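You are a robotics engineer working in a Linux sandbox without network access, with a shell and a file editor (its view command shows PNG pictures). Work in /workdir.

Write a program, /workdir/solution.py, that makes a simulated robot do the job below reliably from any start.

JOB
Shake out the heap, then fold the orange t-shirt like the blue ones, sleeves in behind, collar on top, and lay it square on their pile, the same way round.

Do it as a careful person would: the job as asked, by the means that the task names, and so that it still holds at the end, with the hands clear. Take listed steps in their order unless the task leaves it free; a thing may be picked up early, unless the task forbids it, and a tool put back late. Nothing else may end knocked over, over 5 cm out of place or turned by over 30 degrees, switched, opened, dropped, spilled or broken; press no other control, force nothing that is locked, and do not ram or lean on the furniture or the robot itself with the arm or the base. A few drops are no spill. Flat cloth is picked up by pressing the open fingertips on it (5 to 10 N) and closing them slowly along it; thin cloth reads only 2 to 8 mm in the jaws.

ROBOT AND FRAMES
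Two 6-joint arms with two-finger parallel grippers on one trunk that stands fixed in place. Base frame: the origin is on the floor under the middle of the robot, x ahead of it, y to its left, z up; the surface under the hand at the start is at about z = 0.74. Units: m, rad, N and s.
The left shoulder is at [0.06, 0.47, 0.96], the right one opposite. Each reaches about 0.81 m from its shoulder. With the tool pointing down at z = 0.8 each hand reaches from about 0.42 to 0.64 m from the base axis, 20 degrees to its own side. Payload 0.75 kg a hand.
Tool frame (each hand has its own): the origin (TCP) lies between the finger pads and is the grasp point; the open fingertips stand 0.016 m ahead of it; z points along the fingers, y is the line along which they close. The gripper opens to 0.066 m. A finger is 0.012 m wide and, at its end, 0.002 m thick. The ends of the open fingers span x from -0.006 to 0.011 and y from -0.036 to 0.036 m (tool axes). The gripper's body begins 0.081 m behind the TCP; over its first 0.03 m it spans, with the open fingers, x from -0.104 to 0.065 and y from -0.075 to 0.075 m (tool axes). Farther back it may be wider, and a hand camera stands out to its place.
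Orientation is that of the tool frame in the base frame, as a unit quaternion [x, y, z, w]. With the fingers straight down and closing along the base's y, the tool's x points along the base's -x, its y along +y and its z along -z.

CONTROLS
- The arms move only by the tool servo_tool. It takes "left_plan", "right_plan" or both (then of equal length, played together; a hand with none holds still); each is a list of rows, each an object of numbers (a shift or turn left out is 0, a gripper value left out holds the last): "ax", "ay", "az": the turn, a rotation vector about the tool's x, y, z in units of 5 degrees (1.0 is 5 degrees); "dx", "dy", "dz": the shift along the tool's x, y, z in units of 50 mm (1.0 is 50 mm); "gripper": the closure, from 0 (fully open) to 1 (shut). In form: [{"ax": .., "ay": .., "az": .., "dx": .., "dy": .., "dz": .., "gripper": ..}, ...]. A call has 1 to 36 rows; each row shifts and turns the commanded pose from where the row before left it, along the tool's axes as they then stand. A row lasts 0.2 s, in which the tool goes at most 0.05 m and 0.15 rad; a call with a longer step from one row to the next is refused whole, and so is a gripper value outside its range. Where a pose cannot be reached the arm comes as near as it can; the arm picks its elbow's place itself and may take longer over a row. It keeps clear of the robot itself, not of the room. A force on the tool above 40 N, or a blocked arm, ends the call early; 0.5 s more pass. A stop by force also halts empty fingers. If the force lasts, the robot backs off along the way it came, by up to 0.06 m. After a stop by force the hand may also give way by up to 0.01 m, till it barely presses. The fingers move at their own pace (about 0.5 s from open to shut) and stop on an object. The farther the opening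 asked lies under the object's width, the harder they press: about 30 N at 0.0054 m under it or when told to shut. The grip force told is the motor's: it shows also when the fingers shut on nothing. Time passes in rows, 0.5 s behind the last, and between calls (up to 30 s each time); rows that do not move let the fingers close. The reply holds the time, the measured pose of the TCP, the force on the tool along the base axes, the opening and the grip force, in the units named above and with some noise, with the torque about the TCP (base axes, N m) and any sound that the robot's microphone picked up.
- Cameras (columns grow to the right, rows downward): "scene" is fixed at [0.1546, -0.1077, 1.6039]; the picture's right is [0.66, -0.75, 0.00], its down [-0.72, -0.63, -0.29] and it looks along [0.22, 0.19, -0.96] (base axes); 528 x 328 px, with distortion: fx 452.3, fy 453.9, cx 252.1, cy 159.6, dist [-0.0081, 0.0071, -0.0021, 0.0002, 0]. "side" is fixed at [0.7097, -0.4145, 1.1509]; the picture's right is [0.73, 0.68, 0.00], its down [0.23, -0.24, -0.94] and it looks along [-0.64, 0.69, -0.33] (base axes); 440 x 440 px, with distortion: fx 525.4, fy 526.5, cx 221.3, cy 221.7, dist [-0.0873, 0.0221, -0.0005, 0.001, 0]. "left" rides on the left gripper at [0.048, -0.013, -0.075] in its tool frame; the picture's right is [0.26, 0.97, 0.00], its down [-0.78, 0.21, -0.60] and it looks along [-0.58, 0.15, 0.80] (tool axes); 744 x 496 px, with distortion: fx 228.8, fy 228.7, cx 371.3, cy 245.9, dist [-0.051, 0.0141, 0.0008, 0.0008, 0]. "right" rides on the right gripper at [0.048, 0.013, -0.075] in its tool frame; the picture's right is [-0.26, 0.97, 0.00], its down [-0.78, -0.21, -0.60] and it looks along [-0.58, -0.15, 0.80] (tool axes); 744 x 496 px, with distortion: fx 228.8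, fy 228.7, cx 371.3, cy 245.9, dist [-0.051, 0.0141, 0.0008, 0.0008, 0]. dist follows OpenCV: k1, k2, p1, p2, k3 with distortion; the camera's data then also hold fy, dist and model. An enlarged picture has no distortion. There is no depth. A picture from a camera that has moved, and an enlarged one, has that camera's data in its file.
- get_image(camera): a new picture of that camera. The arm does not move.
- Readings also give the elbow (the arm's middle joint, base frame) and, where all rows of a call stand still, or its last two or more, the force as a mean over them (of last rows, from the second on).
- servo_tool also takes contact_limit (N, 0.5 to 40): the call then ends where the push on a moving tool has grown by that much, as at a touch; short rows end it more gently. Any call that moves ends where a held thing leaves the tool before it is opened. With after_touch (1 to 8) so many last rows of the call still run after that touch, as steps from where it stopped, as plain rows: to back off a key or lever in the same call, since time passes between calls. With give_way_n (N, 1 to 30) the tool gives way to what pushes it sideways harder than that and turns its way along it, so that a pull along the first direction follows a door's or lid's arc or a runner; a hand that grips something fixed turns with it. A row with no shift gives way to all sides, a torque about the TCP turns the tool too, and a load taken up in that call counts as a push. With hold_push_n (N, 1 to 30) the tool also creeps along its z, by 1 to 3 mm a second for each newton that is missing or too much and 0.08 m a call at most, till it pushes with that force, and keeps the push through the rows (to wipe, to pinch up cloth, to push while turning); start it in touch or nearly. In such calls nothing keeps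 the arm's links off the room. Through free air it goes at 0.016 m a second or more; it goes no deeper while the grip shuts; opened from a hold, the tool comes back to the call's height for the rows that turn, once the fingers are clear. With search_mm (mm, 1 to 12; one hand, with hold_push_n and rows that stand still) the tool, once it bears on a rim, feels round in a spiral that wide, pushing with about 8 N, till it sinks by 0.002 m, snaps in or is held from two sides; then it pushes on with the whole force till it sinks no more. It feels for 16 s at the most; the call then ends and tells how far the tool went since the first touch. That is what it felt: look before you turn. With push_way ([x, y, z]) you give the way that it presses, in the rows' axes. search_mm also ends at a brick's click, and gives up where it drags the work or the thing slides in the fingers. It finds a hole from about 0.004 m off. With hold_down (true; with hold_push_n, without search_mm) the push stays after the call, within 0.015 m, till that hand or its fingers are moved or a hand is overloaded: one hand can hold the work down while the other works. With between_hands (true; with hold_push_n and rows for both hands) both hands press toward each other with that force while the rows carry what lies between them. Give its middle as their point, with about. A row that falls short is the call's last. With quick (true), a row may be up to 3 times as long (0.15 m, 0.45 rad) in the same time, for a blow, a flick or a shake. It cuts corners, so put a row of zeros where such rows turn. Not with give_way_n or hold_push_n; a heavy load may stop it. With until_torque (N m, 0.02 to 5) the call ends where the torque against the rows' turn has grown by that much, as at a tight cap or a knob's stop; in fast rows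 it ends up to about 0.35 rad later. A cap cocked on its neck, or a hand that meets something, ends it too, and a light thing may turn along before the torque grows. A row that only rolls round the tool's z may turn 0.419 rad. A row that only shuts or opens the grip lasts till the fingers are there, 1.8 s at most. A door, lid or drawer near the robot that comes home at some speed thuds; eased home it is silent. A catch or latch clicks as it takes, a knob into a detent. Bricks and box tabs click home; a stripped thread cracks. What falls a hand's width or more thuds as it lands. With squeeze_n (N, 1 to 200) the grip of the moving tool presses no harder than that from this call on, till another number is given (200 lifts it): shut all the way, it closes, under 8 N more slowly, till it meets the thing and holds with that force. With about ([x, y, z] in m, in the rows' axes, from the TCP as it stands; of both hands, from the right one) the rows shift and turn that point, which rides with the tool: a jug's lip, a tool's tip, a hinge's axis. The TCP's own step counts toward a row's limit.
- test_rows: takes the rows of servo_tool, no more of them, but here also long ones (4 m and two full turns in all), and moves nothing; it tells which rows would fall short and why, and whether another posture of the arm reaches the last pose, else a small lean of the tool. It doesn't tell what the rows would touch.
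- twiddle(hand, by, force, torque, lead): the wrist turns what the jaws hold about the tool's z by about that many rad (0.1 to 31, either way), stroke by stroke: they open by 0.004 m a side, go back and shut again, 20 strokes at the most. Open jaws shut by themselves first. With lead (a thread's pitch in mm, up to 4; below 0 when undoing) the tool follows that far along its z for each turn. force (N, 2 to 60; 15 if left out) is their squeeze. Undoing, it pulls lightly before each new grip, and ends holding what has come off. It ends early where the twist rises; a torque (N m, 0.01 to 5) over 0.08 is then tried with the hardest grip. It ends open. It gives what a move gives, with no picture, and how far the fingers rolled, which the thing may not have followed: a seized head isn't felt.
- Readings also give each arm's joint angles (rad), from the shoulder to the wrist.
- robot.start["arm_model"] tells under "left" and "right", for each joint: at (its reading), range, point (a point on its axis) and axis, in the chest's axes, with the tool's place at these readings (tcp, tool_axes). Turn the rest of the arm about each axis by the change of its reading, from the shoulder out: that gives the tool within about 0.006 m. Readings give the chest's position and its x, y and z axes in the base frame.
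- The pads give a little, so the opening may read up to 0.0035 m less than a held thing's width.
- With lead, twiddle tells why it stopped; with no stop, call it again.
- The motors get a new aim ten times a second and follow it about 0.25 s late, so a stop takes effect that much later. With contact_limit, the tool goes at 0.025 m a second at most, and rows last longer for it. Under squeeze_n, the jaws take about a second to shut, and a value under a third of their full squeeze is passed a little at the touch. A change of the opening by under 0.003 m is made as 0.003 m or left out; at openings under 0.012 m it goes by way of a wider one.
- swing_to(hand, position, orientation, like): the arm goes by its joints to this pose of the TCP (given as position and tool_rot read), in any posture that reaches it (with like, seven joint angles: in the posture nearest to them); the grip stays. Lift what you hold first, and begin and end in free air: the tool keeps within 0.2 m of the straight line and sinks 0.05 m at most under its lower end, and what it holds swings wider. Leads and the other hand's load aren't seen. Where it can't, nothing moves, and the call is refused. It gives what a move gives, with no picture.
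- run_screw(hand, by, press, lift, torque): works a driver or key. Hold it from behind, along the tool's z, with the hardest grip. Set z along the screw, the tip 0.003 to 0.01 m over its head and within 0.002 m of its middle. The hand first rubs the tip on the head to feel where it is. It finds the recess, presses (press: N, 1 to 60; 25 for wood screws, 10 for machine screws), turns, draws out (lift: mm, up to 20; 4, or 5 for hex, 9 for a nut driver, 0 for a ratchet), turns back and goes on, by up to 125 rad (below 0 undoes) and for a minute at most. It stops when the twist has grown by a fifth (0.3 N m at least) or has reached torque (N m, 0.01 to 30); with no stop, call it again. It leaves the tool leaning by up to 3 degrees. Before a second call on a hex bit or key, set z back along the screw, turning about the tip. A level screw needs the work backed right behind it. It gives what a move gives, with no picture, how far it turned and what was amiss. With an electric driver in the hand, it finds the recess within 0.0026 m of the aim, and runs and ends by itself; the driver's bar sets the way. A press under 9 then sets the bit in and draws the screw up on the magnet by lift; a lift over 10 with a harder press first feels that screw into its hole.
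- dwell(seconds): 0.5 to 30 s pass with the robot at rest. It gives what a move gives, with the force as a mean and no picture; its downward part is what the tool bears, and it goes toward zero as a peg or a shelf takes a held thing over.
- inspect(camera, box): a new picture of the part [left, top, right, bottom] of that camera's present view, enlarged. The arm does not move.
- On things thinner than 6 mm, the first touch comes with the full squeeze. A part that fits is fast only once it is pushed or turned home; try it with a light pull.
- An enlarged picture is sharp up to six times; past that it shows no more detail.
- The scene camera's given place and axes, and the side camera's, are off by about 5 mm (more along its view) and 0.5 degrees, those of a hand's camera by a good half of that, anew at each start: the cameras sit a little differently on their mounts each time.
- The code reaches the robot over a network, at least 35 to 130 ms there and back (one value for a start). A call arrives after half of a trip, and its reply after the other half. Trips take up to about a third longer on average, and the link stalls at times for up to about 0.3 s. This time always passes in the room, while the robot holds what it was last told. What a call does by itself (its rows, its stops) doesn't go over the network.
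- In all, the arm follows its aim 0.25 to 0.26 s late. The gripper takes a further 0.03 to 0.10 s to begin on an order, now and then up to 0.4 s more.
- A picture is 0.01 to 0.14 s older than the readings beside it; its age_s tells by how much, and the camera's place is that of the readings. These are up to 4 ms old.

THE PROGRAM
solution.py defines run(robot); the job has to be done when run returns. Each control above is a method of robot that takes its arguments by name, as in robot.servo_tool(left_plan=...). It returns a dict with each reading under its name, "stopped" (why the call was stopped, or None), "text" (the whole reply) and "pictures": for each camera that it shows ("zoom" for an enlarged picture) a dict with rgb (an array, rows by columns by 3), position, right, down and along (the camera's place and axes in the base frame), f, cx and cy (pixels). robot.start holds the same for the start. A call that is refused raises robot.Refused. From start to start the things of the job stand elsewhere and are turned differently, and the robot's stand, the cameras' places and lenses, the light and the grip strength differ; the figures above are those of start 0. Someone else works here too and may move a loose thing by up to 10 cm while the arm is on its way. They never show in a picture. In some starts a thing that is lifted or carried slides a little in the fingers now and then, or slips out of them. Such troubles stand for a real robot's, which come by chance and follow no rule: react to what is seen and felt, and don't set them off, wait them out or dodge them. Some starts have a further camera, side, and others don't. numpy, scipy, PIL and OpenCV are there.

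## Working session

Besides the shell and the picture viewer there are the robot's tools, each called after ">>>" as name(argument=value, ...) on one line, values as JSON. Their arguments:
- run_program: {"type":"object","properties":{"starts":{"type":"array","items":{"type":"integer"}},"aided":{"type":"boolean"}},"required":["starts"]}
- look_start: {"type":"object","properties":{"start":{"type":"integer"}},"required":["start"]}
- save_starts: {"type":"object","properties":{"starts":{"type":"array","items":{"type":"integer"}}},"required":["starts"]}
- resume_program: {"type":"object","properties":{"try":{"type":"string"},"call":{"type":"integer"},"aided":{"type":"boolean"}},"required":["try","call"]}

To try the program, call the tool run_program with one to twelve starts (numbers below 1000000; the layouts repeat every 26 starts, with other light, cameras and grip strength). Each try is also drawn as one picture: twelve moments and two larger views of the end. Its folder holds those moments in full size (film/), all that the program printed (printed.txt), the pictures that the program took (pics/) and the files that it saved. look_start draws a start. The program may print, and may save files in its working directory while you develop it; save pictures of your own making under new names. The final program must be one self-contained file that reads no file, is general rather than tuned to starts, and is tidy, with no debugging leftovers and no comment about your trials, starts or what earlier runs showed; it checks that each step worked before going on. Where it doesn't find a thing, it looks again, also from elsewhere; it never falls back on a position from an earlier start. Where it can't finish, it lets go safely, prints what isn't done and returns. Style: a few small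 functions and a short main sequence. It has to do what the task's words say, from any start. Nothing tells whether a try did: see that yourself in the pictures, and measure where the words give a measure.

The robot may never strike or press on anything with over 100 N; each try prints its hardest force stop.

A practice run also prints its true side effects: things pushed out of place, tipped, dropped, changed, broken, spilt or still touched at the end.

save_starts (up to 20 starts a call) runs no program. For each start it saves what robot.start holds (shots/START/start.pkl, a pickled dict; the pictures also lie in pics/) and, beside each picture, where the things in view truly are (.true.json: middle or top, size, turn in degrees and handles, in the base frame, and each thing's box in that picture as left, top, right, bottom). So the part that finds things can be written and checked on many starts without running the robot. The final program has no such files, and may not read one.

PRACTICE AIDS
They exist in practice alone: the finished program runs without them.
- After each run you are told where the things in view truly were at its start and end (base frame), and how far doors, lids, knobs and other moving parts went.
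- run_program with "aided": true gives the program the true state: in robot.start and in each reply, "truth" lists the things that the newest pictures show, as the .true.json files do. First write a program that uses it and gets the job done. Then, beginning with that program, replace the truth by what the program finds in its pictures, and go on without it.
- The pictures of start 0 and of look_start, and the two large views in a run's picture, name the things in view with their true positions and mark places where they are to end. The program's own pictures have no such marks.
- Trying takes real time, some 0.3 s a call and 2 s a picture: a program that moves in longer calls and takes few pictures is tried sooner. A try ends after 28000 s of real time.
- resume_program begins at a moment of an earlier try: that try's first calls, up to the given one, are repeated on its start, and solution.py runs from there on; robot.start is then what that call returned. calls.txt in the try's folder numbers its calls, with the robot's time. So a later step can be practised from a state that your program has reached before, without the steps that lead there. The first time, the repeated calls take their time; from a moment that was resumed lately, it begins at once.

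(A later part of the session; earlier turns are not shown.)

```bash
cd /workdir; cat src/a_motion.py src/c_hands.py
```

```text
"""Shake out a heaped t-shirt, fold it like the ones on the pile and lay it on them."""
import copy
from collections import namedtuple

import cv2
import numpy as np
from scipy.ndimage import map_coordinates
from scipy.optimize import least_squares
from scipy.spatial.transform import Rotation

HANDS = ("left", "right")
SIDE = {"left": 1, "right": -1}
OTHER = {"left": "right", "right": "left"}
X, Y, Z = np.eye(3)
TABLE = 0.74                 # height of the table top
BEAM = 0.175                 # front of the beam that carries the arms
UPPER_ARM, FOREARM, HAND = 0.306, 0.300, 0.200
TIPS = 0.016                 # fingertips ahead of the tool point
HALF_JAW = 0.034             # half of the full opening
PILE = 0.05                  # height of the pile
EMPTY = 0.0007               # shut jaws that read less hold nothing


class Trouble(Exception):
    """A step did not work, but may if it is tried again."""


class Untidy(Trouble):
    """The shirt does not lie as a step needs it."""


def expect(fact, complaint):
    if not fact:
        raise Untidy(complaint)


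# ---------------------------------------------------------------- geometry

def unit(v):
    return np.asarray(v, float) / np.linalg.norm(v)


def at(xy, height=0.0):
    """The point at this height over the table."""
    return np.array([xy[0], xy[1], TABLE + height])


def flat(v):
    return np.array([v[0], v[1], 0.0])


def heading(v):
    return np.arctan2(v[1], v[0])


def toward(angle):
    return np.array([np.cos(angle), np.sin(angle)])


def leftward(v):
    return np.array([-v[1], v[0]])


def leaning(way, angle):
    """The turn that swings downward fingers by this angle toward a level direction."""
    return Rotation.from_rotvec(angle * np.cross(unit(flat(way)), Z))


def yawing(angle):
    return Rotation.from_euler("z", angle)


def down(yaw):
    """Fingers straight down, closing along the heading yaw + 90 degrees."""
    return yawing(yaw) * Rotation.from_quat([0, 1, 0, 0])


def shoulder(hand):
    return np.array([0.06, 0.47 * SIDE[hand], 0.96])


def arm_angles(hand, place, turn):
    """Room left to the arm's limits (m), the forearm's frame and the three wrist angles."""
    wrist = place - HAND * turn.apply(Z) - shoulder(hand)
    span = np.linalg.norm(wrist)
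    slope = np.arctan2(np.hypot(*wrist[:2]), wrist[2])
    bend = [np.arccos(np.clip((a * a + span * span - b * b) / (2 * a * span), -1, 1))
            for a, b in ((UPPER_ARM, FOREARM), (FOREARM, UPPER_ARM))]
    forearm = Rotation.from_euler("ZY", [heading(wrist), slope + bend[1]])
    m = (forearm.inv() * turn).as_matrix()
    roll, pitch, twist = np.arctan2(m[1, 2], m[0, 2]), np.arccos(m[2, 2]), np.arctan2(m[2, 1], -m[2, 0])
    room = min(0.6 - span, 0.2 * (1.419 - slope + bend[0]), 0.2 * (2.199 - pitch), 0.2 * (3.0 - abs(twist)))
    return room, forearm, (roll, pitch, twist)


def room(hand, place, turn):
    return arm_angles(hand, place, turn)[0]


def within_reach(hand, place, turn):
    """This orientation, with the fingers swung away from the shoulder as far as the reach asks."""
    line = unit(place - shoulder(hand))
    longest = leaning(line, -0.26).apply(line)
    swing = Rotation.align_vectors([longest], [turn.apply(Z)])[0].as_rotvec()
    for share in np.linspace(0, 1, 51):
        swung = Rotation.from_rotvec(share * swing) * turn
        if room(hand, place, swung) > 0.006:
            return swung
    raise Trouble(f"the {hand} hand cannot reach {np.round(place, 2)}")


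def pinching(hand, xy, across, most_turn=80):
    """Orientation with both fingertips level at xy, closing as nearly along `across` as the arm can.

    Returns it with its awkwardness (rad), or (None, inf).
    """
    outward = heading(at(xy) - shoulder(hand))
    yaw = (heading(across) - outward) % np.pi - np.pi / 2 + outward
    choices = sorted((abs(lean) + 1.3 * abs(more), lean, more)
                     for lean in range(0, 55, 3) for more in range(-most_turn, most_turn + 1, 10))
    for cost, lean, more in choices:
        way = yaw + np.radians(more)
        turn = leaning(toward(way), np.radians(lean)) * down(way)
        if all(room(hand, at(xy) - back * turn.apply(Z), turn) > 0.010 for back in (0.008, 0.07)):
            return turn, np.radians(cost)
    return None, np.inf


def pressing(hand, points, angles):
    """Orientations with level fingertips along a way, which turn by these angles and lean as little as they can."""
    outward = heading(at(points[-1]) - shoulder(hand))
    for lean in np.radians(range(24, 48, 3)):
        for more in np.radians([30, 15, 45, 0, 60, -15, -30]):
            turns = [leaning(toward(yaw), lean) * down(yaw) for yaw in outward - SIDE[hand] * more + angles - angles[-1]]
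            if all(room(hand, tips_at(point, 0, turn).place, turn) > 0.008 for point, turn in zip(points, turns)):
                return turns
    raise Trouble(f"the {hand} hand cannot slide the shirt there")


# ---------------------------------------------------------------- moving

Aim = namedtuple("Aim", "place turn grip", defaults=(None, None, None))


def tips_at(xy, height, turn):
    """The pose that has the fingertips at this height over a point."""
    return Aim(at(xy, height) - TIPS * turn.apply(Z), turn)


def between(first, last, share):
    """The pose at this share of the way between two poses."""
    swing = (first.turn.inv() * last.turn).as_rotvec()
    return Aim(first.place + share * (last.place - first.place),
               first.turn * Rotation.from_rotvec(share * swing), last.grip)


def halfway(hand, first, last):
    """The pose midway between two, on the way round that the wrist's twist allows."""
    middle = between(first, last, 0.5)
    before, twist, after = (arm_angles(hand, pose.place, pose.turn)[2][2] for pose in (first, middle, last))
    wound = abs(after - before) > 2 and abs(twist - (before + after) / 2) > 2
    return middle._replace(turn=middle.turn * yawing(np.pi)) if wound else middle


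class Arms:
    """Both arms: keeps track of the commanded poses and turns ways into rows."""

    def __init__(self, robot):
        self.robot = robot
        self.readings = robot.start
        self.aim = {hand: self.pose(hand) for hand in HANDS}

    def pose(self, hand):
        return Aim(np.array(self.readings[hand + "_position"]), Rotation.from_quat(self.readings[hand + "_tool_rot"]))

    def tips(self, hand):
        """Where the fingertips are."""
        pose = self.pose(hand)
        return pose.place + TIPS * pose.turn.apply(Z)

    def holds(self, hand):
        return EMPTY < self.readings[hand + "_opening"] < 0.02

    def push(self, hand):
        """How hard the hand presses down."""
        return self.readings[hand + "_ft_force"][2]

    def gap(self):
        return np.linalg.norm(self.pose("left").place - self.pose("right").place)

    def move(self, *legs, step=0.045, quick=False):
        """Go through legs, each a dict of hand: Aim; what an Aim leaves out stays."""
        swing = 0.42 if quick else 0.14
        hands = [hand for hand in HANDS if any(hand in leg for leg in legs)]
        wanted = {hand: self.aim[hand] for hand in hands}
        poses = [wanted]
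        for leg in legs:
            goal = {}
            for hand in hands:
                place, turn, grip = leg.get(hand, Aim())
                goal[hand] = Aim(wanted[hand].place if place is None else np.array(place, float),
                                 wanted[hand].turn if turn is None else turn, grip)
            far = any((wanted[hand].turn.inv() * goal[hand].turn).magnitude() > 1 for hand in hands)
            stages = [wanted, *[{hand: halfway(hand, wanted[hand], goal[hand]) for hand in hands}] * far, goal]
            for pose in sum((self.split(*ends, step, swing) for ends in zip(stages, stages[1:])), []):
                pose = {hand: aim._replace(turn=within_reach(hand, aim.place, aim.turn)) for hand, aim in pose.items()}
                poses += self.split(poses[-1], pose, step * 1.05, swing * 1.05)
            wanted = goal
        for first in range(0, len(poses) - 1, 36):
            self.play(poses[first:first + 37], quick)

    @staticmethod
    def split(first, last, step, swing):
        need = max(max(np.linalg.norm(last[hand].place - first[hand].place) / step,
                       (first[hand].turn.inv() * last[hand].turn).magnitude() / swing) for hand in first)
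        count = max(1, int(np.ceil(need - 1e-6)))
        return [{hand: between(first[hand], last[hand], (i + 1) / count) for hand in first} for i in range(count)]

    def play(self, poses, quick):
        plans = {hand + "_plan": [] for hand in poses[0]}
        for before, after in zip(poses, poses[1:]):
            for hand, aim in after.items():
                back = before[hand].turn.inv()
                values = [*back.apply(aim.place - before[hand].place) / 0.05,
                          *(back * aim.turn).as_rotvec(degrees=True) / 5]
                row = dict(zip(("dx", "dy", "dz", "ax", "ay", "az"), map(float, values)))
                if aim.grip is not None:
                    row["gripper"] = float(aim.grip)
                plans[hand + "_plan"].append(row)
        try:
            self.readings = self.robot.servo_tool(**plans, quick=quick)
        except self.robot.Refused as refusal:
            raise Trouble(f"a move was refused: {refusal}") from None
        why = self.readings["stopped"] or next((key for key in self.readings if "out of reach" in key), None)
        for hand, aim in poses[-1].items():
            self.aim[hand] = self.pose(hand) if why else aim._replace(grip=None)
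        if why:
            raise Trouble(why)


# ---------------------------------------------------------------- working

# A point of the cloth's edge, the way out of the cloth there, the hand's turn and the height that the cloth lies at.
Grasp = namedtuple("Grasp", "spot out turn level", defaults=(0.0,))


def look_out(hand):
    """The pose from which a hand's camera overlooks the table without hiding it from the scene camera."""
    turn = leaning(-SIDE[hand] * Y, 0.38) * down(-SIDE[hand] * np.pi / 2)
    return Aim(np.array([0.44, 0.36 * SIDE[hand], 1.15]), turn, 0.0)


def grasp_at(hand, spot, out, most_turn=80):
    turn, _ = pinching(hand, spot, out, most_turn)
    expect(turn is not None, f"the {hand} hand cannot get at {np.round(spot, 2)}")
    return Grasp(np.array(spot), unit(out), turn)


def from_aside(inward, tilt):
    """Fingers tilted from straight down toward a level way, one above the other, with the camera on the robot's side."""
    return leaning(inward, np.radians(tilt)) * down((heading(inward) % np.pi) - np.pi / 2)


def lower_tip(turn, closure):
    """From the tool point to the end of the lower finger."""
    jaws = turn.apply(Y)
    return TIPS * turn.apply(Z) - np.sign(jaws[2]) * (HALF_JAW * (1 - closure) + 0.001) * jaws


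class Worker:
    """The robot's skills: looking at the table, taking cloth and letting it go."""

    def __init__(self, robot):
        self.robot = robot
        self.arms = Arms(robot)
        self.move = self.arms.move
        self.camera_turn = {hand: np.zeros(3) for hand in HANDS}
        self.wrist_errors = np.zeros(3)
        self.near_edge = None
        self.pile = None

    def view(self, camera):
        return View(self.robot.get_image(camera=camera)["pictures"][camera])

    def retire(self, hands=HANDS):
        """Take these hands up and aside."""
        away = [hand for hand in hands if np.linalg.norm(self.arms.aim[hand].place - look_out(hand).place) > 0.005]
        if away:
            lift = {hand: Aim(at(self.arms.aim[hand].place, max(0.16, self.arms.aim[hand].place[2] - TABLE))) for hand in away}
            self.move(lift, {hand: look_out(hand) for hand in away}, step=0.09, quick=True)

    def rise(self, hands, height):
        self.move({hand: Aim(self.arms.aim[hand].place + height * Z) for hand in hands})

    def glance(self):
        return Chart([self.view("scene")])

    def survey(self, hands=HANDS, height=0.004):
        """A chart of the table; the hands' cameras add what the scene camera misses of the cloth."""
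        self.retire(hands)
        views = [self.view("scene")]
        chart = Chart(views)
        for hand in sorted(hands, key=lambda hand: -SIDE[hand] * chart.blind_side()):
            if chart.blind_side() or chart.area() < 0.005:
                view = self.view(hand)
                turn = register(view, chart, self.camera_turn[hand])
                if Chart([*views, view.turned(turn)]).area() > OPEN:
                    self.camera_turn[hand] = turn
                views.append(view.turned(self.camera_turn[hand]))
                chart = Chart(views)
        return Chart(views, height)

    def edge_shift(self, hand, grasp, leeway):
        """From the expected point of the cloth's edge to where the hand's own camera sees it."""
        view = self.view(hand)
        return brink(lambda xy: view.read(xy, grasp.level + 0.004) == ORANGE, grasp.spot, grasp.out, leeway)

    def pinch(self, grasps, inset=0.011, grip=0.4, depth=0.009, leeway=0.045):
        """Press the open fingertips on the cloth's edge and close them along it."""
        place, way = {}, {}
        for hand, grasp in grasps.items():
            way[hand] = grasp.turn.apply(Z)
            slant = np.abs(grasp.turn.apply([X, Y])[:, 2]) @ [0.008, 1.4 * HALF_JAW * (1 - grip)]
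            place[hand] = at(grasp.spot - inset * grasp.out, grasp.level + slant) - TIPS * way[hand]
        self.move({hand: Aim(place[hand] - 0.07 * way[hand] + 0.06 * Z, grasps[hand].turn, grip) for hand in grasps},
                  step=0.09, quick=True)
        self.move({hand: Aim(place[hand] - 0.045 * way[hand]) for hand in grasps}, step=0.03)
        idle = {hand: self.arms.push(hand) for hand in grasps}
        for hand, grasp in grasps.items():
            lag = self.lag(hand)
            place[hand] += flat(self.edge_shift(hand, grasp, leeway)) - flat(lag) - max(0, lag[2] - 0.005) * Z
        self.move({hand: Aim(place[hand] - 0.04 * way[hand]) for hand in grasps},
                  {hand: Aim(place[hand] - depth * Z) for hand in grasps}, step=0.02)
        for hand in grasps:
            place[hand] += 0.0003 * max(-5, self.arms.push(hand) - idle[hand] - 9) * Z
        try:
            self.move(*[{hand: Aim(place[hand] - (depth - 0.001 * i) * Z, None, grip + (1 - grip) * i / 5) for hand in grasps}
                        for i in range(1, 6)])
        except Trouble:
            self.move({hand: Aim(grip=1.0) for hand in grasps})
        self.check(grasps)

    def lag(self, hand):
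        """From the commanded place to the measured one."""
        return self.arms.pose(hand).place - self.arms.aim[hand].place

    def slip_out(self, ways):
        """Open tilted jaws, with the lower finger kept still, and draw them out along these level ways."""
        held = {hand: self.arms.aim[hand] for hand in ways}
        opened = [{hand: Aim(aim.place + lower_tip(aim.turn, 1) - lower_tip(aim.turn, closure), None, closure)
                   for hand, aim in held.items()} for closure in (0.8, 0.6, 0.6)]
        self.move(*opened, {hand: Aim(aim.place + 0.055 * flat(ways[hand])) for hand, aim in opened[-1].items()}, step=0.02)
        self.rise(ways, 0.08)

    def check(self, hands):
        for hand in hands:
            if not self.arms.holds(hand):
                raise Trouble(f"the {hand} hand holds no cloth")

    def let_go(self, hands, grip=0.5):
        """Open the jaws and draw the fingers back."""
        self.move({hand: Aim(grip=grip) for hand in hands})
        self.move({hand: Aim(self.arms.aim[hand].place + 0.05 * Z - 0.04 * self.arms.aim[hand].turn.apply(Z))
                   for hand in hands}, step=0.03)

    def brush_off(self, ways):
        """Open the jaws and leave along these level ways, which lays the held edge flat."""
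        self.move({hand: Aim(grip=0.6) for hand in ways})
        places = {hand: self.arms.aim[hand].place for hand in ways}
        self.move(*[{hand: Aim(places[hand] + ahead * flat(ways[hand]) + height * Z) for hand in ways}
                    for ahead, height in ((0.005, 0.012), (0.03, 0.022), (0.04, 0.08))], step=0.025)

    def release(self):
        """Lower what the hands hold to the table and let go of it."""
        held = [hand for hand in HANDS if self.arms.holds(hand)]
        if any(self.arms.tips(hand)[2] > TABLE + 0.15 for hand in held):
            self.move(*[{hand: Aim(at([self.near_edge + ahead, 0.12 * SIDE[hand]], height), down(-0.6 * SIDE[hand])) for hand in held}
                        for ahead, height in ((0.1, 0.35), (0.25, 0.5), (0.17, 0.1))])
        low = [hand for hand in HANDS if self.arms.tips(hand)[2] < TABLE + 0.25]
        if low:
            self.let_go(low, 0.0)
        self.retire()

    def slide(self, start, goal, spots):
        """Press each hand's open fingertips on its spot of the cloth and slide the cloth from one frame to another."""
        shares = np.linspace(0, 1, 10)
        angles = start.angle + shares * (goal.angle - start.angle)
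        frames = [Frame(start.origin + share * (goal.origin - start.origin), angle) for share, angle in zip(shares, angles)]
        lags = self.sweep({hand: [frame.point(spot) for frame in frames] for hand, spot in spots.items()}, angles)
        self.move({hand: Aim(self.arms.aim[hand].place - flat(self.lag(hand) - lags[hand])) for hand in spots})
        self.lift_off(spots)

    def sweep(self, points, angles):
        """Press open fingertips on the cloth and move them through these points; gives their lags at the first."""
        turns = {hand: pressing(hand, points[hand], angles) for hand in points}

        def leg(i, height):
            return {hand: tips_at(points[hand][i], height, turns[hand][i])._replace(grip=0.0) for hand in points}
        self.move(leg(0, 0.12), step=0.09, quick=True)
        self.move(leg(0, 0.04), leg(0, -0.004), step=0.025)
        lags = {hand: self.lag(hand) for hand in points}
        self.move(*[leg(i, -0.004) for i in range(1, len(angles))], step=0.025)
        return lags

    def lift_off(self, hands):
        self.move({hand: Aim(self.arms.pose(hand).place + 0.07 * Z) for hand in hands})

    def stretch(self, widest, step=0.026):
        """Draw the hands apart till the cloth between them is taut; gives their distance then."""
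        places = {hand: self.arms.aim[hand].place for hand in HANDS}
        middle, line = sum(places.values()) / 2, places["left"] - places["right"]
        for width in np.arange(np.linalg.norm(line) + step, widest, step):
            self.move({hand: Aim(middle + SIDE[hand] * width / 2 * unit(line)) for hand in HANDS})
            if width - self.arms.gap() > 0.02:
                break
        self.check(HANDS)
        return self.arms.gap()

    def shake(self, hands, depth=0.11):
        top = {hand: Aim(self.arms.aim[hand].place) for hand in hands}
        low = {hand: Aim(top[hand].place - depth * Z) for hand in hands}
        self.move(*[low, low, top, top] * 2, step=0.14, quick=True)
        self.check(hands)
```

```bash
cd /workdir; cat src/d_open.py src/e_fold.py
```

```text
# ---------------------------------------------------------------- opening the shirt

FLANK = Shirt.parts("neck", "shoulder") | Shirt.parts("sleeve", "cuff", "side", side=1)
SPREAD = Shirt.parts("neck", "hem") | Shirt.parts("shoulder", "sleeve", "cuff", "side", side=1)
HEM_CORNER = Shirt.parts("hem", "side") & (Shirt.POINTS[:, 0] > -0.05) & (Shirt.POINTS[:, 1] < 0.2)
SLANT = 0.5                  # the hanging cloth is trailed this far ahead for each step aside
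TRAILS = (((-0.08, 0.57), (0.14, 0.32), (0.26, 0.24)),      # the hand's way (aside, height) for cloth that hangs long
          ((-0.12, 0.36), (0.04, 0.19), (0.19, 0.14)))      # and for cloth that hangs short


def handy_tip(chart, hand, *ways):
    """The grasp of the cloth's farthest tip in the first of these directions that the hand reaches well, or None."""
    for way in map(unit, ways):
        turn, awkwardness = pinching(hand, chart.tip(way), way)
        if awkwardness < 0.9:
            return Grasp(chart.tip(way), way, turn)
    return None


def take_tip(worker, hand, way):
    """Pinch the cloth's farthest tip in this direction, or else one on the hand's own side."""
    own = np.array([0.0, SIDE[hand]])
    for leeway in (0.045, 0.07, 0.1):
        worker.retire([hand])
        chart = worker.glance() if worker.arms.holds(OTHER[hand]) else worker.survey()
        grasp = handy_tip(chart, hand, way, own + X[:2], own, own - X[:2]) or grasp_at(hand, chart.tip(-X[:2]), -X[:2])
        try:
            return worker.pinch({hand: grasp}, inset=0.014, leeway=leeway)
        except Trouble:
            worker.let_go([hand])
    raise Trouble(f"the {hand} hand gets no hold of the shirt")


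def bring_over(worker, hand):
    """Lift what a hand holds and lay it down in the middle of the table, with the held part toward the other hand."""
    worker.rise([hand], 0.1)
    worker.move({hand: Aim(at(worker.arms.aim[hand].place, 0.36))},
                *[{hand: Aim(at([worker.near_edge + 0.13, y * SIDE[hand]], height), down(-0.8 * SIDE[hand]))}
                  for y, height in ((0.2, 0.5), (-0.1, 0.05))])
    worker.let_go([hand])
    worker.retire()


def hang_out(worker, hand):
    """Lift the cloth clear, shake it and trail it aside on the table; gives the way in which its far corner points."""
    def place(y, height):
        return at([worker.near_edge + 0.14 + SLANT * y, y * SIDE[hand]], height)
    outward, way = place(0, 0) - shoulder(hand), unit([-SLANT, -SIDE[hand]])
    worker.rise([hand], 0.1)
    for *trail, end in TRAILS:
        worker.move({hand: Aim(place(0.0, 0.62) + 0.03 * SIDE[hand] * Y, leaning(outward, 1.2) * down(heading(outward)))})
        worker.shake([hand])
        worker.move(*[{hand: Aim(place(*point))} for point in trail],
                    {hand: Aim(place(*end), leaning(outward, 0.8) * down(heading(outward) / 2))}, step=0.035)
        worker.check([hand])
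        chart = worker.glance()
        if chart.area() > 0.005 and handy_tip(chart, OTHER[hand], way, -SIDE[hand] * Y[:2]):
            break
        say('short') #dev
    return way


def first_hold(chart):
    """The hands that take the cloth in turn, so that the right one gets a corner of the hem, and the way to the first tip."""
    if chart.area() < OPEN:
        return ["left", "right", "left"], Y[:2]
    shirt = Shirt.find(chart, HEM_CORNER, range(72, 164, 4))
    say('hem',round(shirt.match(chart, HEM_CORNER),2),round(np.degrees(shirt.angle)),shirt.point(HALF_OUTLINE[1]).round(2)); snap('hem',shirt) #dev
    if shirt.match(chart, HEM_CORNER) > 0.9:
        return ["right", "left"], shirt.way([1, -1])
    return ["left", "right", "left"], unit([2, 1])


def take_far_corners(worker):
    """Let the cloth hang from each hand in turn while the other takes its lowest corner."""
    chart = worker.survey()
    hands, way = first_hold(chart)
    say('order',hands,way.round(2)) #dev
    if not handy_tip(chart, hands[0], way, SIDE[hands[0]] * Y[:2]):
        take_tip(worker, hands[1], way)
        bring_over(worker, hands[1])
        way = SIDE[hands[0]] * Y[:2]
    take_tip(worker, hands[0], way)
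    for hand in hands[:-1]:
        if worker.arms.holds(OTHER[hand]):
            worker.let_go([OTHER[hand]])
            worker.retire([OTHER[hand]])
        take_tip(worker, OTHER[hand], hang_out(worker, hand))
    worker.rise(hands[-1:], 0.1)


def shake_out(worker, _):
    """Shake the shirt, stretch it between two far corners and lay it down; the right hand keeps its corner."""
    def both(x, height):
        middle = worker.near_edge - 0.15
        return {hand: Aim(at([x, middle + SIDE[hand] * width / 2], height), down(-0.6 * SIDE[hand])) for hand in HANDS}
    take_far_corners(worker)
    width = min(0.40, worker.arms.gap())
    worker.move(both(0.50, 0.44))
    width = worker.stretch(0.58) - 0.01
    say('diagonal',round(width,3)) #dev
    worker.move(both(0.64, 0.38), both(0.57, 0.26), both(worker.near_edge + 0.06, 0.04))
    worker.let_go(["left"], 0.3)


def take_flank(worker):
    """Get the far sleeve into the left hand and the hem's corner of the same side into the right.

    Gives how much farther from the shirt's middle the left hand holds it than the right.
    """
    holding = worker.arms.holds("right")
    chart = worker.survey(["left"] if holding else HANDS)
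    shirt = Shirt.find(chart, FLANK, range(36, 128, 4))
    up, off, corner = shirt.way(unit([1, 2])), shirt.way(unit([1, -1])), shirt.point(HALF_OUTLINE[1])
    kept = holding and np.linalg.norm(worker.arms.tips("right")[:2] - corner) < 0.075
    say('flank',round(shirt.match(chart, FLANK),2),round(shirt.match(chart, Shirt.parts("sleeve", side=1)),2),round(np.degrees(shirt.angle)),shirt.local(worker.arms.tips("right")[:2]).round(3)); snap('flank',shirt) #dev
    expect(shirt.match(chart, FLANK) > (0.45 if kept else 0.6) and shirt.match(chart, Shirt.parts("sleeve", side=1)) > 0.35
           and shirt.angle > 0.6, "the shirt has not fallen open")
    if holding and not kept:
        worker.move({"right": Aim(at([worker.near_edge + 0.07, -0.2], 0.04))}, step=0.03)
        raise Trouble("the right hand has not got the hem's corner")
    for point in shirt.point(np.linspace([0.20, 0.347], HALF_OUTLINE[5], 5)):
        spot = point + brink(chart.covers, point, up, 0.06)
        if pinching("left", spot, up, 50)[0] is not None:
            break
    grasps = {"left": grasp_at("left", spot, up, 50)}
    if not kept:
        grasps["right"] = grasp_at("right", chart.tip(off, corner), off)
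    worker.pinch(grasps)
    worker.rise(HANDS, 0.08)
    say('lead',shirt.local(spot).round(3)) #dev
    return shirt.local(spot)[0] - HALF_OUTLINE[1, 0]


def spread(worker, overhang):
    """Shake the shirt by its flank and lay it across the table, keeping hold of it; gives where it ought to lie."""
    bed = Frame([max(0.49, worker.near_edge + 0.215), -0.225], np.radians(100))

    def both(across, height, hanging=1.0):
        lead = {"left": overhang, "right": 0.0}
        return {hand: Aim(at(bed.point([across - lead[hand] * (1 - hanging), 0.175 + SIDE[hand] * width / 2]),
                             height + lead[hand] * hanging), down(bed.angle - np.pi / 2 - 0.3 * SIDE[hand])) for hand in HANDS}
    width = 0.28
    worker.move(both(0.0, 0.45))
    width = worker.stretch(0.42) - 0.02
    worker.move(both(0.0, 0.45))
    worker.shake(HANDS, 0.05)
    far = min(0.26, 0.745 - bed.origin[0])
    worker.move(both(far, 0.45), both(far - 0.02, 0.36), both(far - 0.12, 0.22), both(0.0, 0.10, 0.5), both(-0.08, 0.045, 0),
                both(-0.14, 0.025, 0), step=0.04)
    worker.check(HANDS)
    return Shirt(bed.point([-0.025, -0.006]), bed.angle + 0.07)


# ---------------------------------------------------------------- folding

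STRIP = 0.164                # width after the sides are folded in; the last fold widens it a little
HOLD = 0.055                 # from the collar's top to where the hands take the strip


def turn_over(worker, ends, yaws):
    """Carry the held edge in an arc to these points, turning each hand by its yaw."""
    starts = {hand: worker.arms.tips(hand)[:2] for hand in HANDS}
    turns = {hand: worker.arms.aim[hand].turn for hand in HANDS}
    legs = []
    for share in np.linspace(0, 1, 9)[1:]:
        legs.append({})
        for hand in HANDS:
            way = ends[hand] - starts[hand]
            height = 0.45 * np.linalg.norm(way) * np.sin(np.pi * share) + 0.016 * share
            turn = leaning(-way, 0.3 * share) * yawing(yaws[hand] * share) * turns[hand]
            legs[-1][hand] = tips_at(starts[hand] + way * (1 - np.cos(np.pi * share)) / 2, height, turn)
    worker.move(*legs)
    worker.check(HANDS)


def fold_near_side(worker, shirt, overhang):
    """Turn the flank that the hands hold over onto the back."""
    ends = {hand: shirt.point([held - STRIP, shirt.local(worker.arms.tips(hand)[:2])[1]])
            for hand, held in (("left", 0.13 + overhang), ("right", 0.128))}
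    turn_over(worker, ends, {"left": 0, "right": 0})
    worker.brush_off({hand: shirt.across for hand in HANDS})


def near_crease(chart, shirt):
    """The near side's outline as a line, across against along, and how far it strays from that line."""
    across, along = shirt.local(chart.outline).T
    chosen = (across < -0.04) & (along > 0.03) & (along < 0.36)
    if chosen.sum() < 30:
        raise Trouble("the shirt's near side is not in sight")
    line = np.poly1d(np.polyfit(along[chosen], across[chosen], 1))
    return line, np.abs(across - line(along))[chosen].max()


def skew(turn, way):
    """The yaw that would make the jaws close along this way."""
    return (heading(way) - heading(turn.apply(Y)) + np.pi / 2) % np.pi - np.pi / 2


def smooth_out(worker):
    """Press on the far shoulder and the hem and draw the hands apart, which pulls the wrinkles out."""
    shirt = Shirt.find(worker.survey(), SPREAD, range(88, 120, 4))
    snap('near',shirt) #dev
    spots = {"left": shirt.point([0.075, 0.355]), "right": shirt.point([0.095, 0.05])}
    worker.sweep({hand: [spots[hand] + SIDE[hand] * way * shirt.along for way in (0, 0.012, 0.024)] for hand in HANDS}, np.zeros(3))
    worker.lift_off(HANDS)


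def find_half_done(worker, failure):
    """The chart and place of the shirt, which has to lie flat on its face with its near side folded in straight."""
    chart = worker.survey()
    shirt = Shirt.find(chart, SPREAD, range(88, 120, 4))
    snap('smooth',shirt) #dev
    crease, stray = near_crease(chart, shirt)
    fits = [shirt.match(chart, Shirt.parts(*names, side=1), slack)
            for names, slack in ((["hem"], 0.02), (["side"], 0.012), (["shoulder", "sleeve", "cuff"], 0.012))]
    say('fits',np.round(fits,2),round(stray,3),crease([0.03, 0.36]).round(3)) #dev
    if chart.shows_print() or min(fits) < 0.45:
        raise failure("the shirt does not lie flat on its face")
    if stray > 0.018 or np.abs(crease([0.03, 0.36]) + STRIP / 2).max() > 0.025:
        raise failure("the near side is not folded straight")
    return chart, shirt


def lay_flat(worker, _):
    """Spread the shirt on its face with its collar to the left, fold its near side in and smooth it."""
    overhang = take_flank(worker)
    shirt = spread(worker, overhang)
    chart = worker.glance()
    in_sight = chart.sees(shirt.point(Shirt.POINTS[SPREAD])).mean() > 0.5
    say('seen',chart.sees(shirt.point(Shirt.POINTS[SPREAD])).mean().round(2),shirt.origin.round(3)) #dev
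    if in_sight:
        shirt = Shirt.find(chart, SPREAD, range(96, 110, 4))
    say('spread',shirt.origin.round(3),round(np.degrees(shirt.angle)),round(shirt.match(chart,SPREAD,0.025),2),chart.shows_print(),[shirt.local(worker.arms.tips(h)[:2]).round(3) for h in HANDS]); snap('spread',shirt) #dev
    if chart.shows_print() or in_sight and shirt.match(chart, SPREAD, 0.025) < 0.55:
        raise Trouble("the shirt does not lie flat on its face")
    fold_near_side(worker, shirt, overhang)
    smooth_out(worker)
    find_half_done(worker, Trouble)


def fold_far_side(worker, _):
    """Take the other sleeve and hem corner and turn them over onto the back."""
    chart, shirt = find_half_done(worker, Untidy)
    up = shirt.way(unit([2, 1]))
    grasps = {"left": grasp_at("left", chart.tip(up, shirt.point([0.22, 0.33])), up, 50),
              "right": grasp_at("right", chart.edge(shirt.point([0.152, 0.018]), shirt.across, 0.04), shirt.across, 50)}
    worker.pinch(grasps)
    crease = near_crease(worker.glance(), shirt)[0]
    ends = {}
    for hand, width in (("left", STRIP + 0.006), ("right", STRIP)):
        across, along = shirt.local(grasps[hand].spot - 0.011 * grasps[hand].out)
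        ends[hand] = worker.arms.tips(hand)[:2] + 2 * (crease(along) + width - across) * shirt.across
    turn_over(worker, ends, {hand: 2 * skew(grasps[hand].turn, shirt.across) for hand in HANDS})
    worker.brush_off({hand: -shirt.across for hand in HANDS})
    return shirt


def find_strip(worker, shirt):
    """The chart and outline of the shirt with both sides folded in."""
    chart = worker.survey()
    strip = Box(GRID[chart.cloth], shirt.angle)
    snap('strip',strip); say('strip',box(strip)) #dev
    expect(abs(strip.width - STRIP - 0.012) < 0.026 and abs(strip.length - LENGTH - 0.018) < 0.036 and strip.fill > 0.83
           and not chart.shows_print(), "the sides are not folded in neatly")
    return chart, strip


def turn_strip(worker, shirt):
    """Slide the strip round so that its collar points at the robot."""
    strip = find_strip(worker, shirt)[1]
    goal = Frame([max(0.45, worker.near_edge + 0.22), -0.05], np.pi)
    worker.slide(strip, goal, {"left": [0, 0.12], "right": [0, -0.12]})
    return goal


def fold_across(worker, shirt):
    """Take the strip by both sides at its shoulders and turn the collar's half over onto the hem's."""
    chart, strip = find_strip(worker, shirt)
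    grasps = {}
    for hand in HANDS:
        out = SIDE[hand] * strip.across
        spot = chart.edge(strip.point([SIDE[hand] * strip.width / 2, strip.length / 2 - HOLD]), out)
        grasps[hand] = Grasp(spot, out, from_aside(-out, 8))
    worker.pinch(grasps, inset=0.015, grip=0.25, depth=0.006)
    middle = sum(worker.arms.aim[hand].place[:2] for hand in HANDS) / 2

    def leg(ahead, height, roll, tilt=70, swing=0.0):
        return {hand: Aim(at(middle - ahead * strip.along + width / 2 * grasps[hand].out, height),
                          yawing(swing * SIDE[hand]) * from_aside(-grasps[hand].out, tilt) * yawing(-SIDE[hand] * np.radians(roll)))
                for hand in HANDS}
    back = BEAM + 0.09 - middle[0]
    width = np.linalg.norm(grasps["left"].spot - grasps["right"].spot) + 0.004
    say('gap',round(width,3),round(worker.arms.gap()+0.04,3)) #dev
    worker.move(leg(back / 2, 0.06, 5, 45), leg(back, 0.09, 40), leg(back + 0.03, 0.11, 80), leg(back + 0.10, 0.115, 115), leg(back + 0.19, 0.11, 135), step=0.03)
    worker.check(HANDS)
    hem = worker.glance().edge(strip.point([0, 0.08 - strip.length / 2]), -strip.along, 0.12)
    span = (middle - hem) @ strip.along + 0.055 - HOLD
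    snap('half',strip) #dev
    worker.move(leg(span - 0.05, 0.09, 145, 66, 0.1), leg(span - 0.01, 0.055, 145, 60, 0.15), leg(span, 0.03, 145, 52, 0.15), step=0.03)
    worker.check(HANDS)
    worker.slip_out({hand: grasp.out for hand, grasp in grasps.items()})
    return Frame(strip.origin, strip.angle - np.pi)
```

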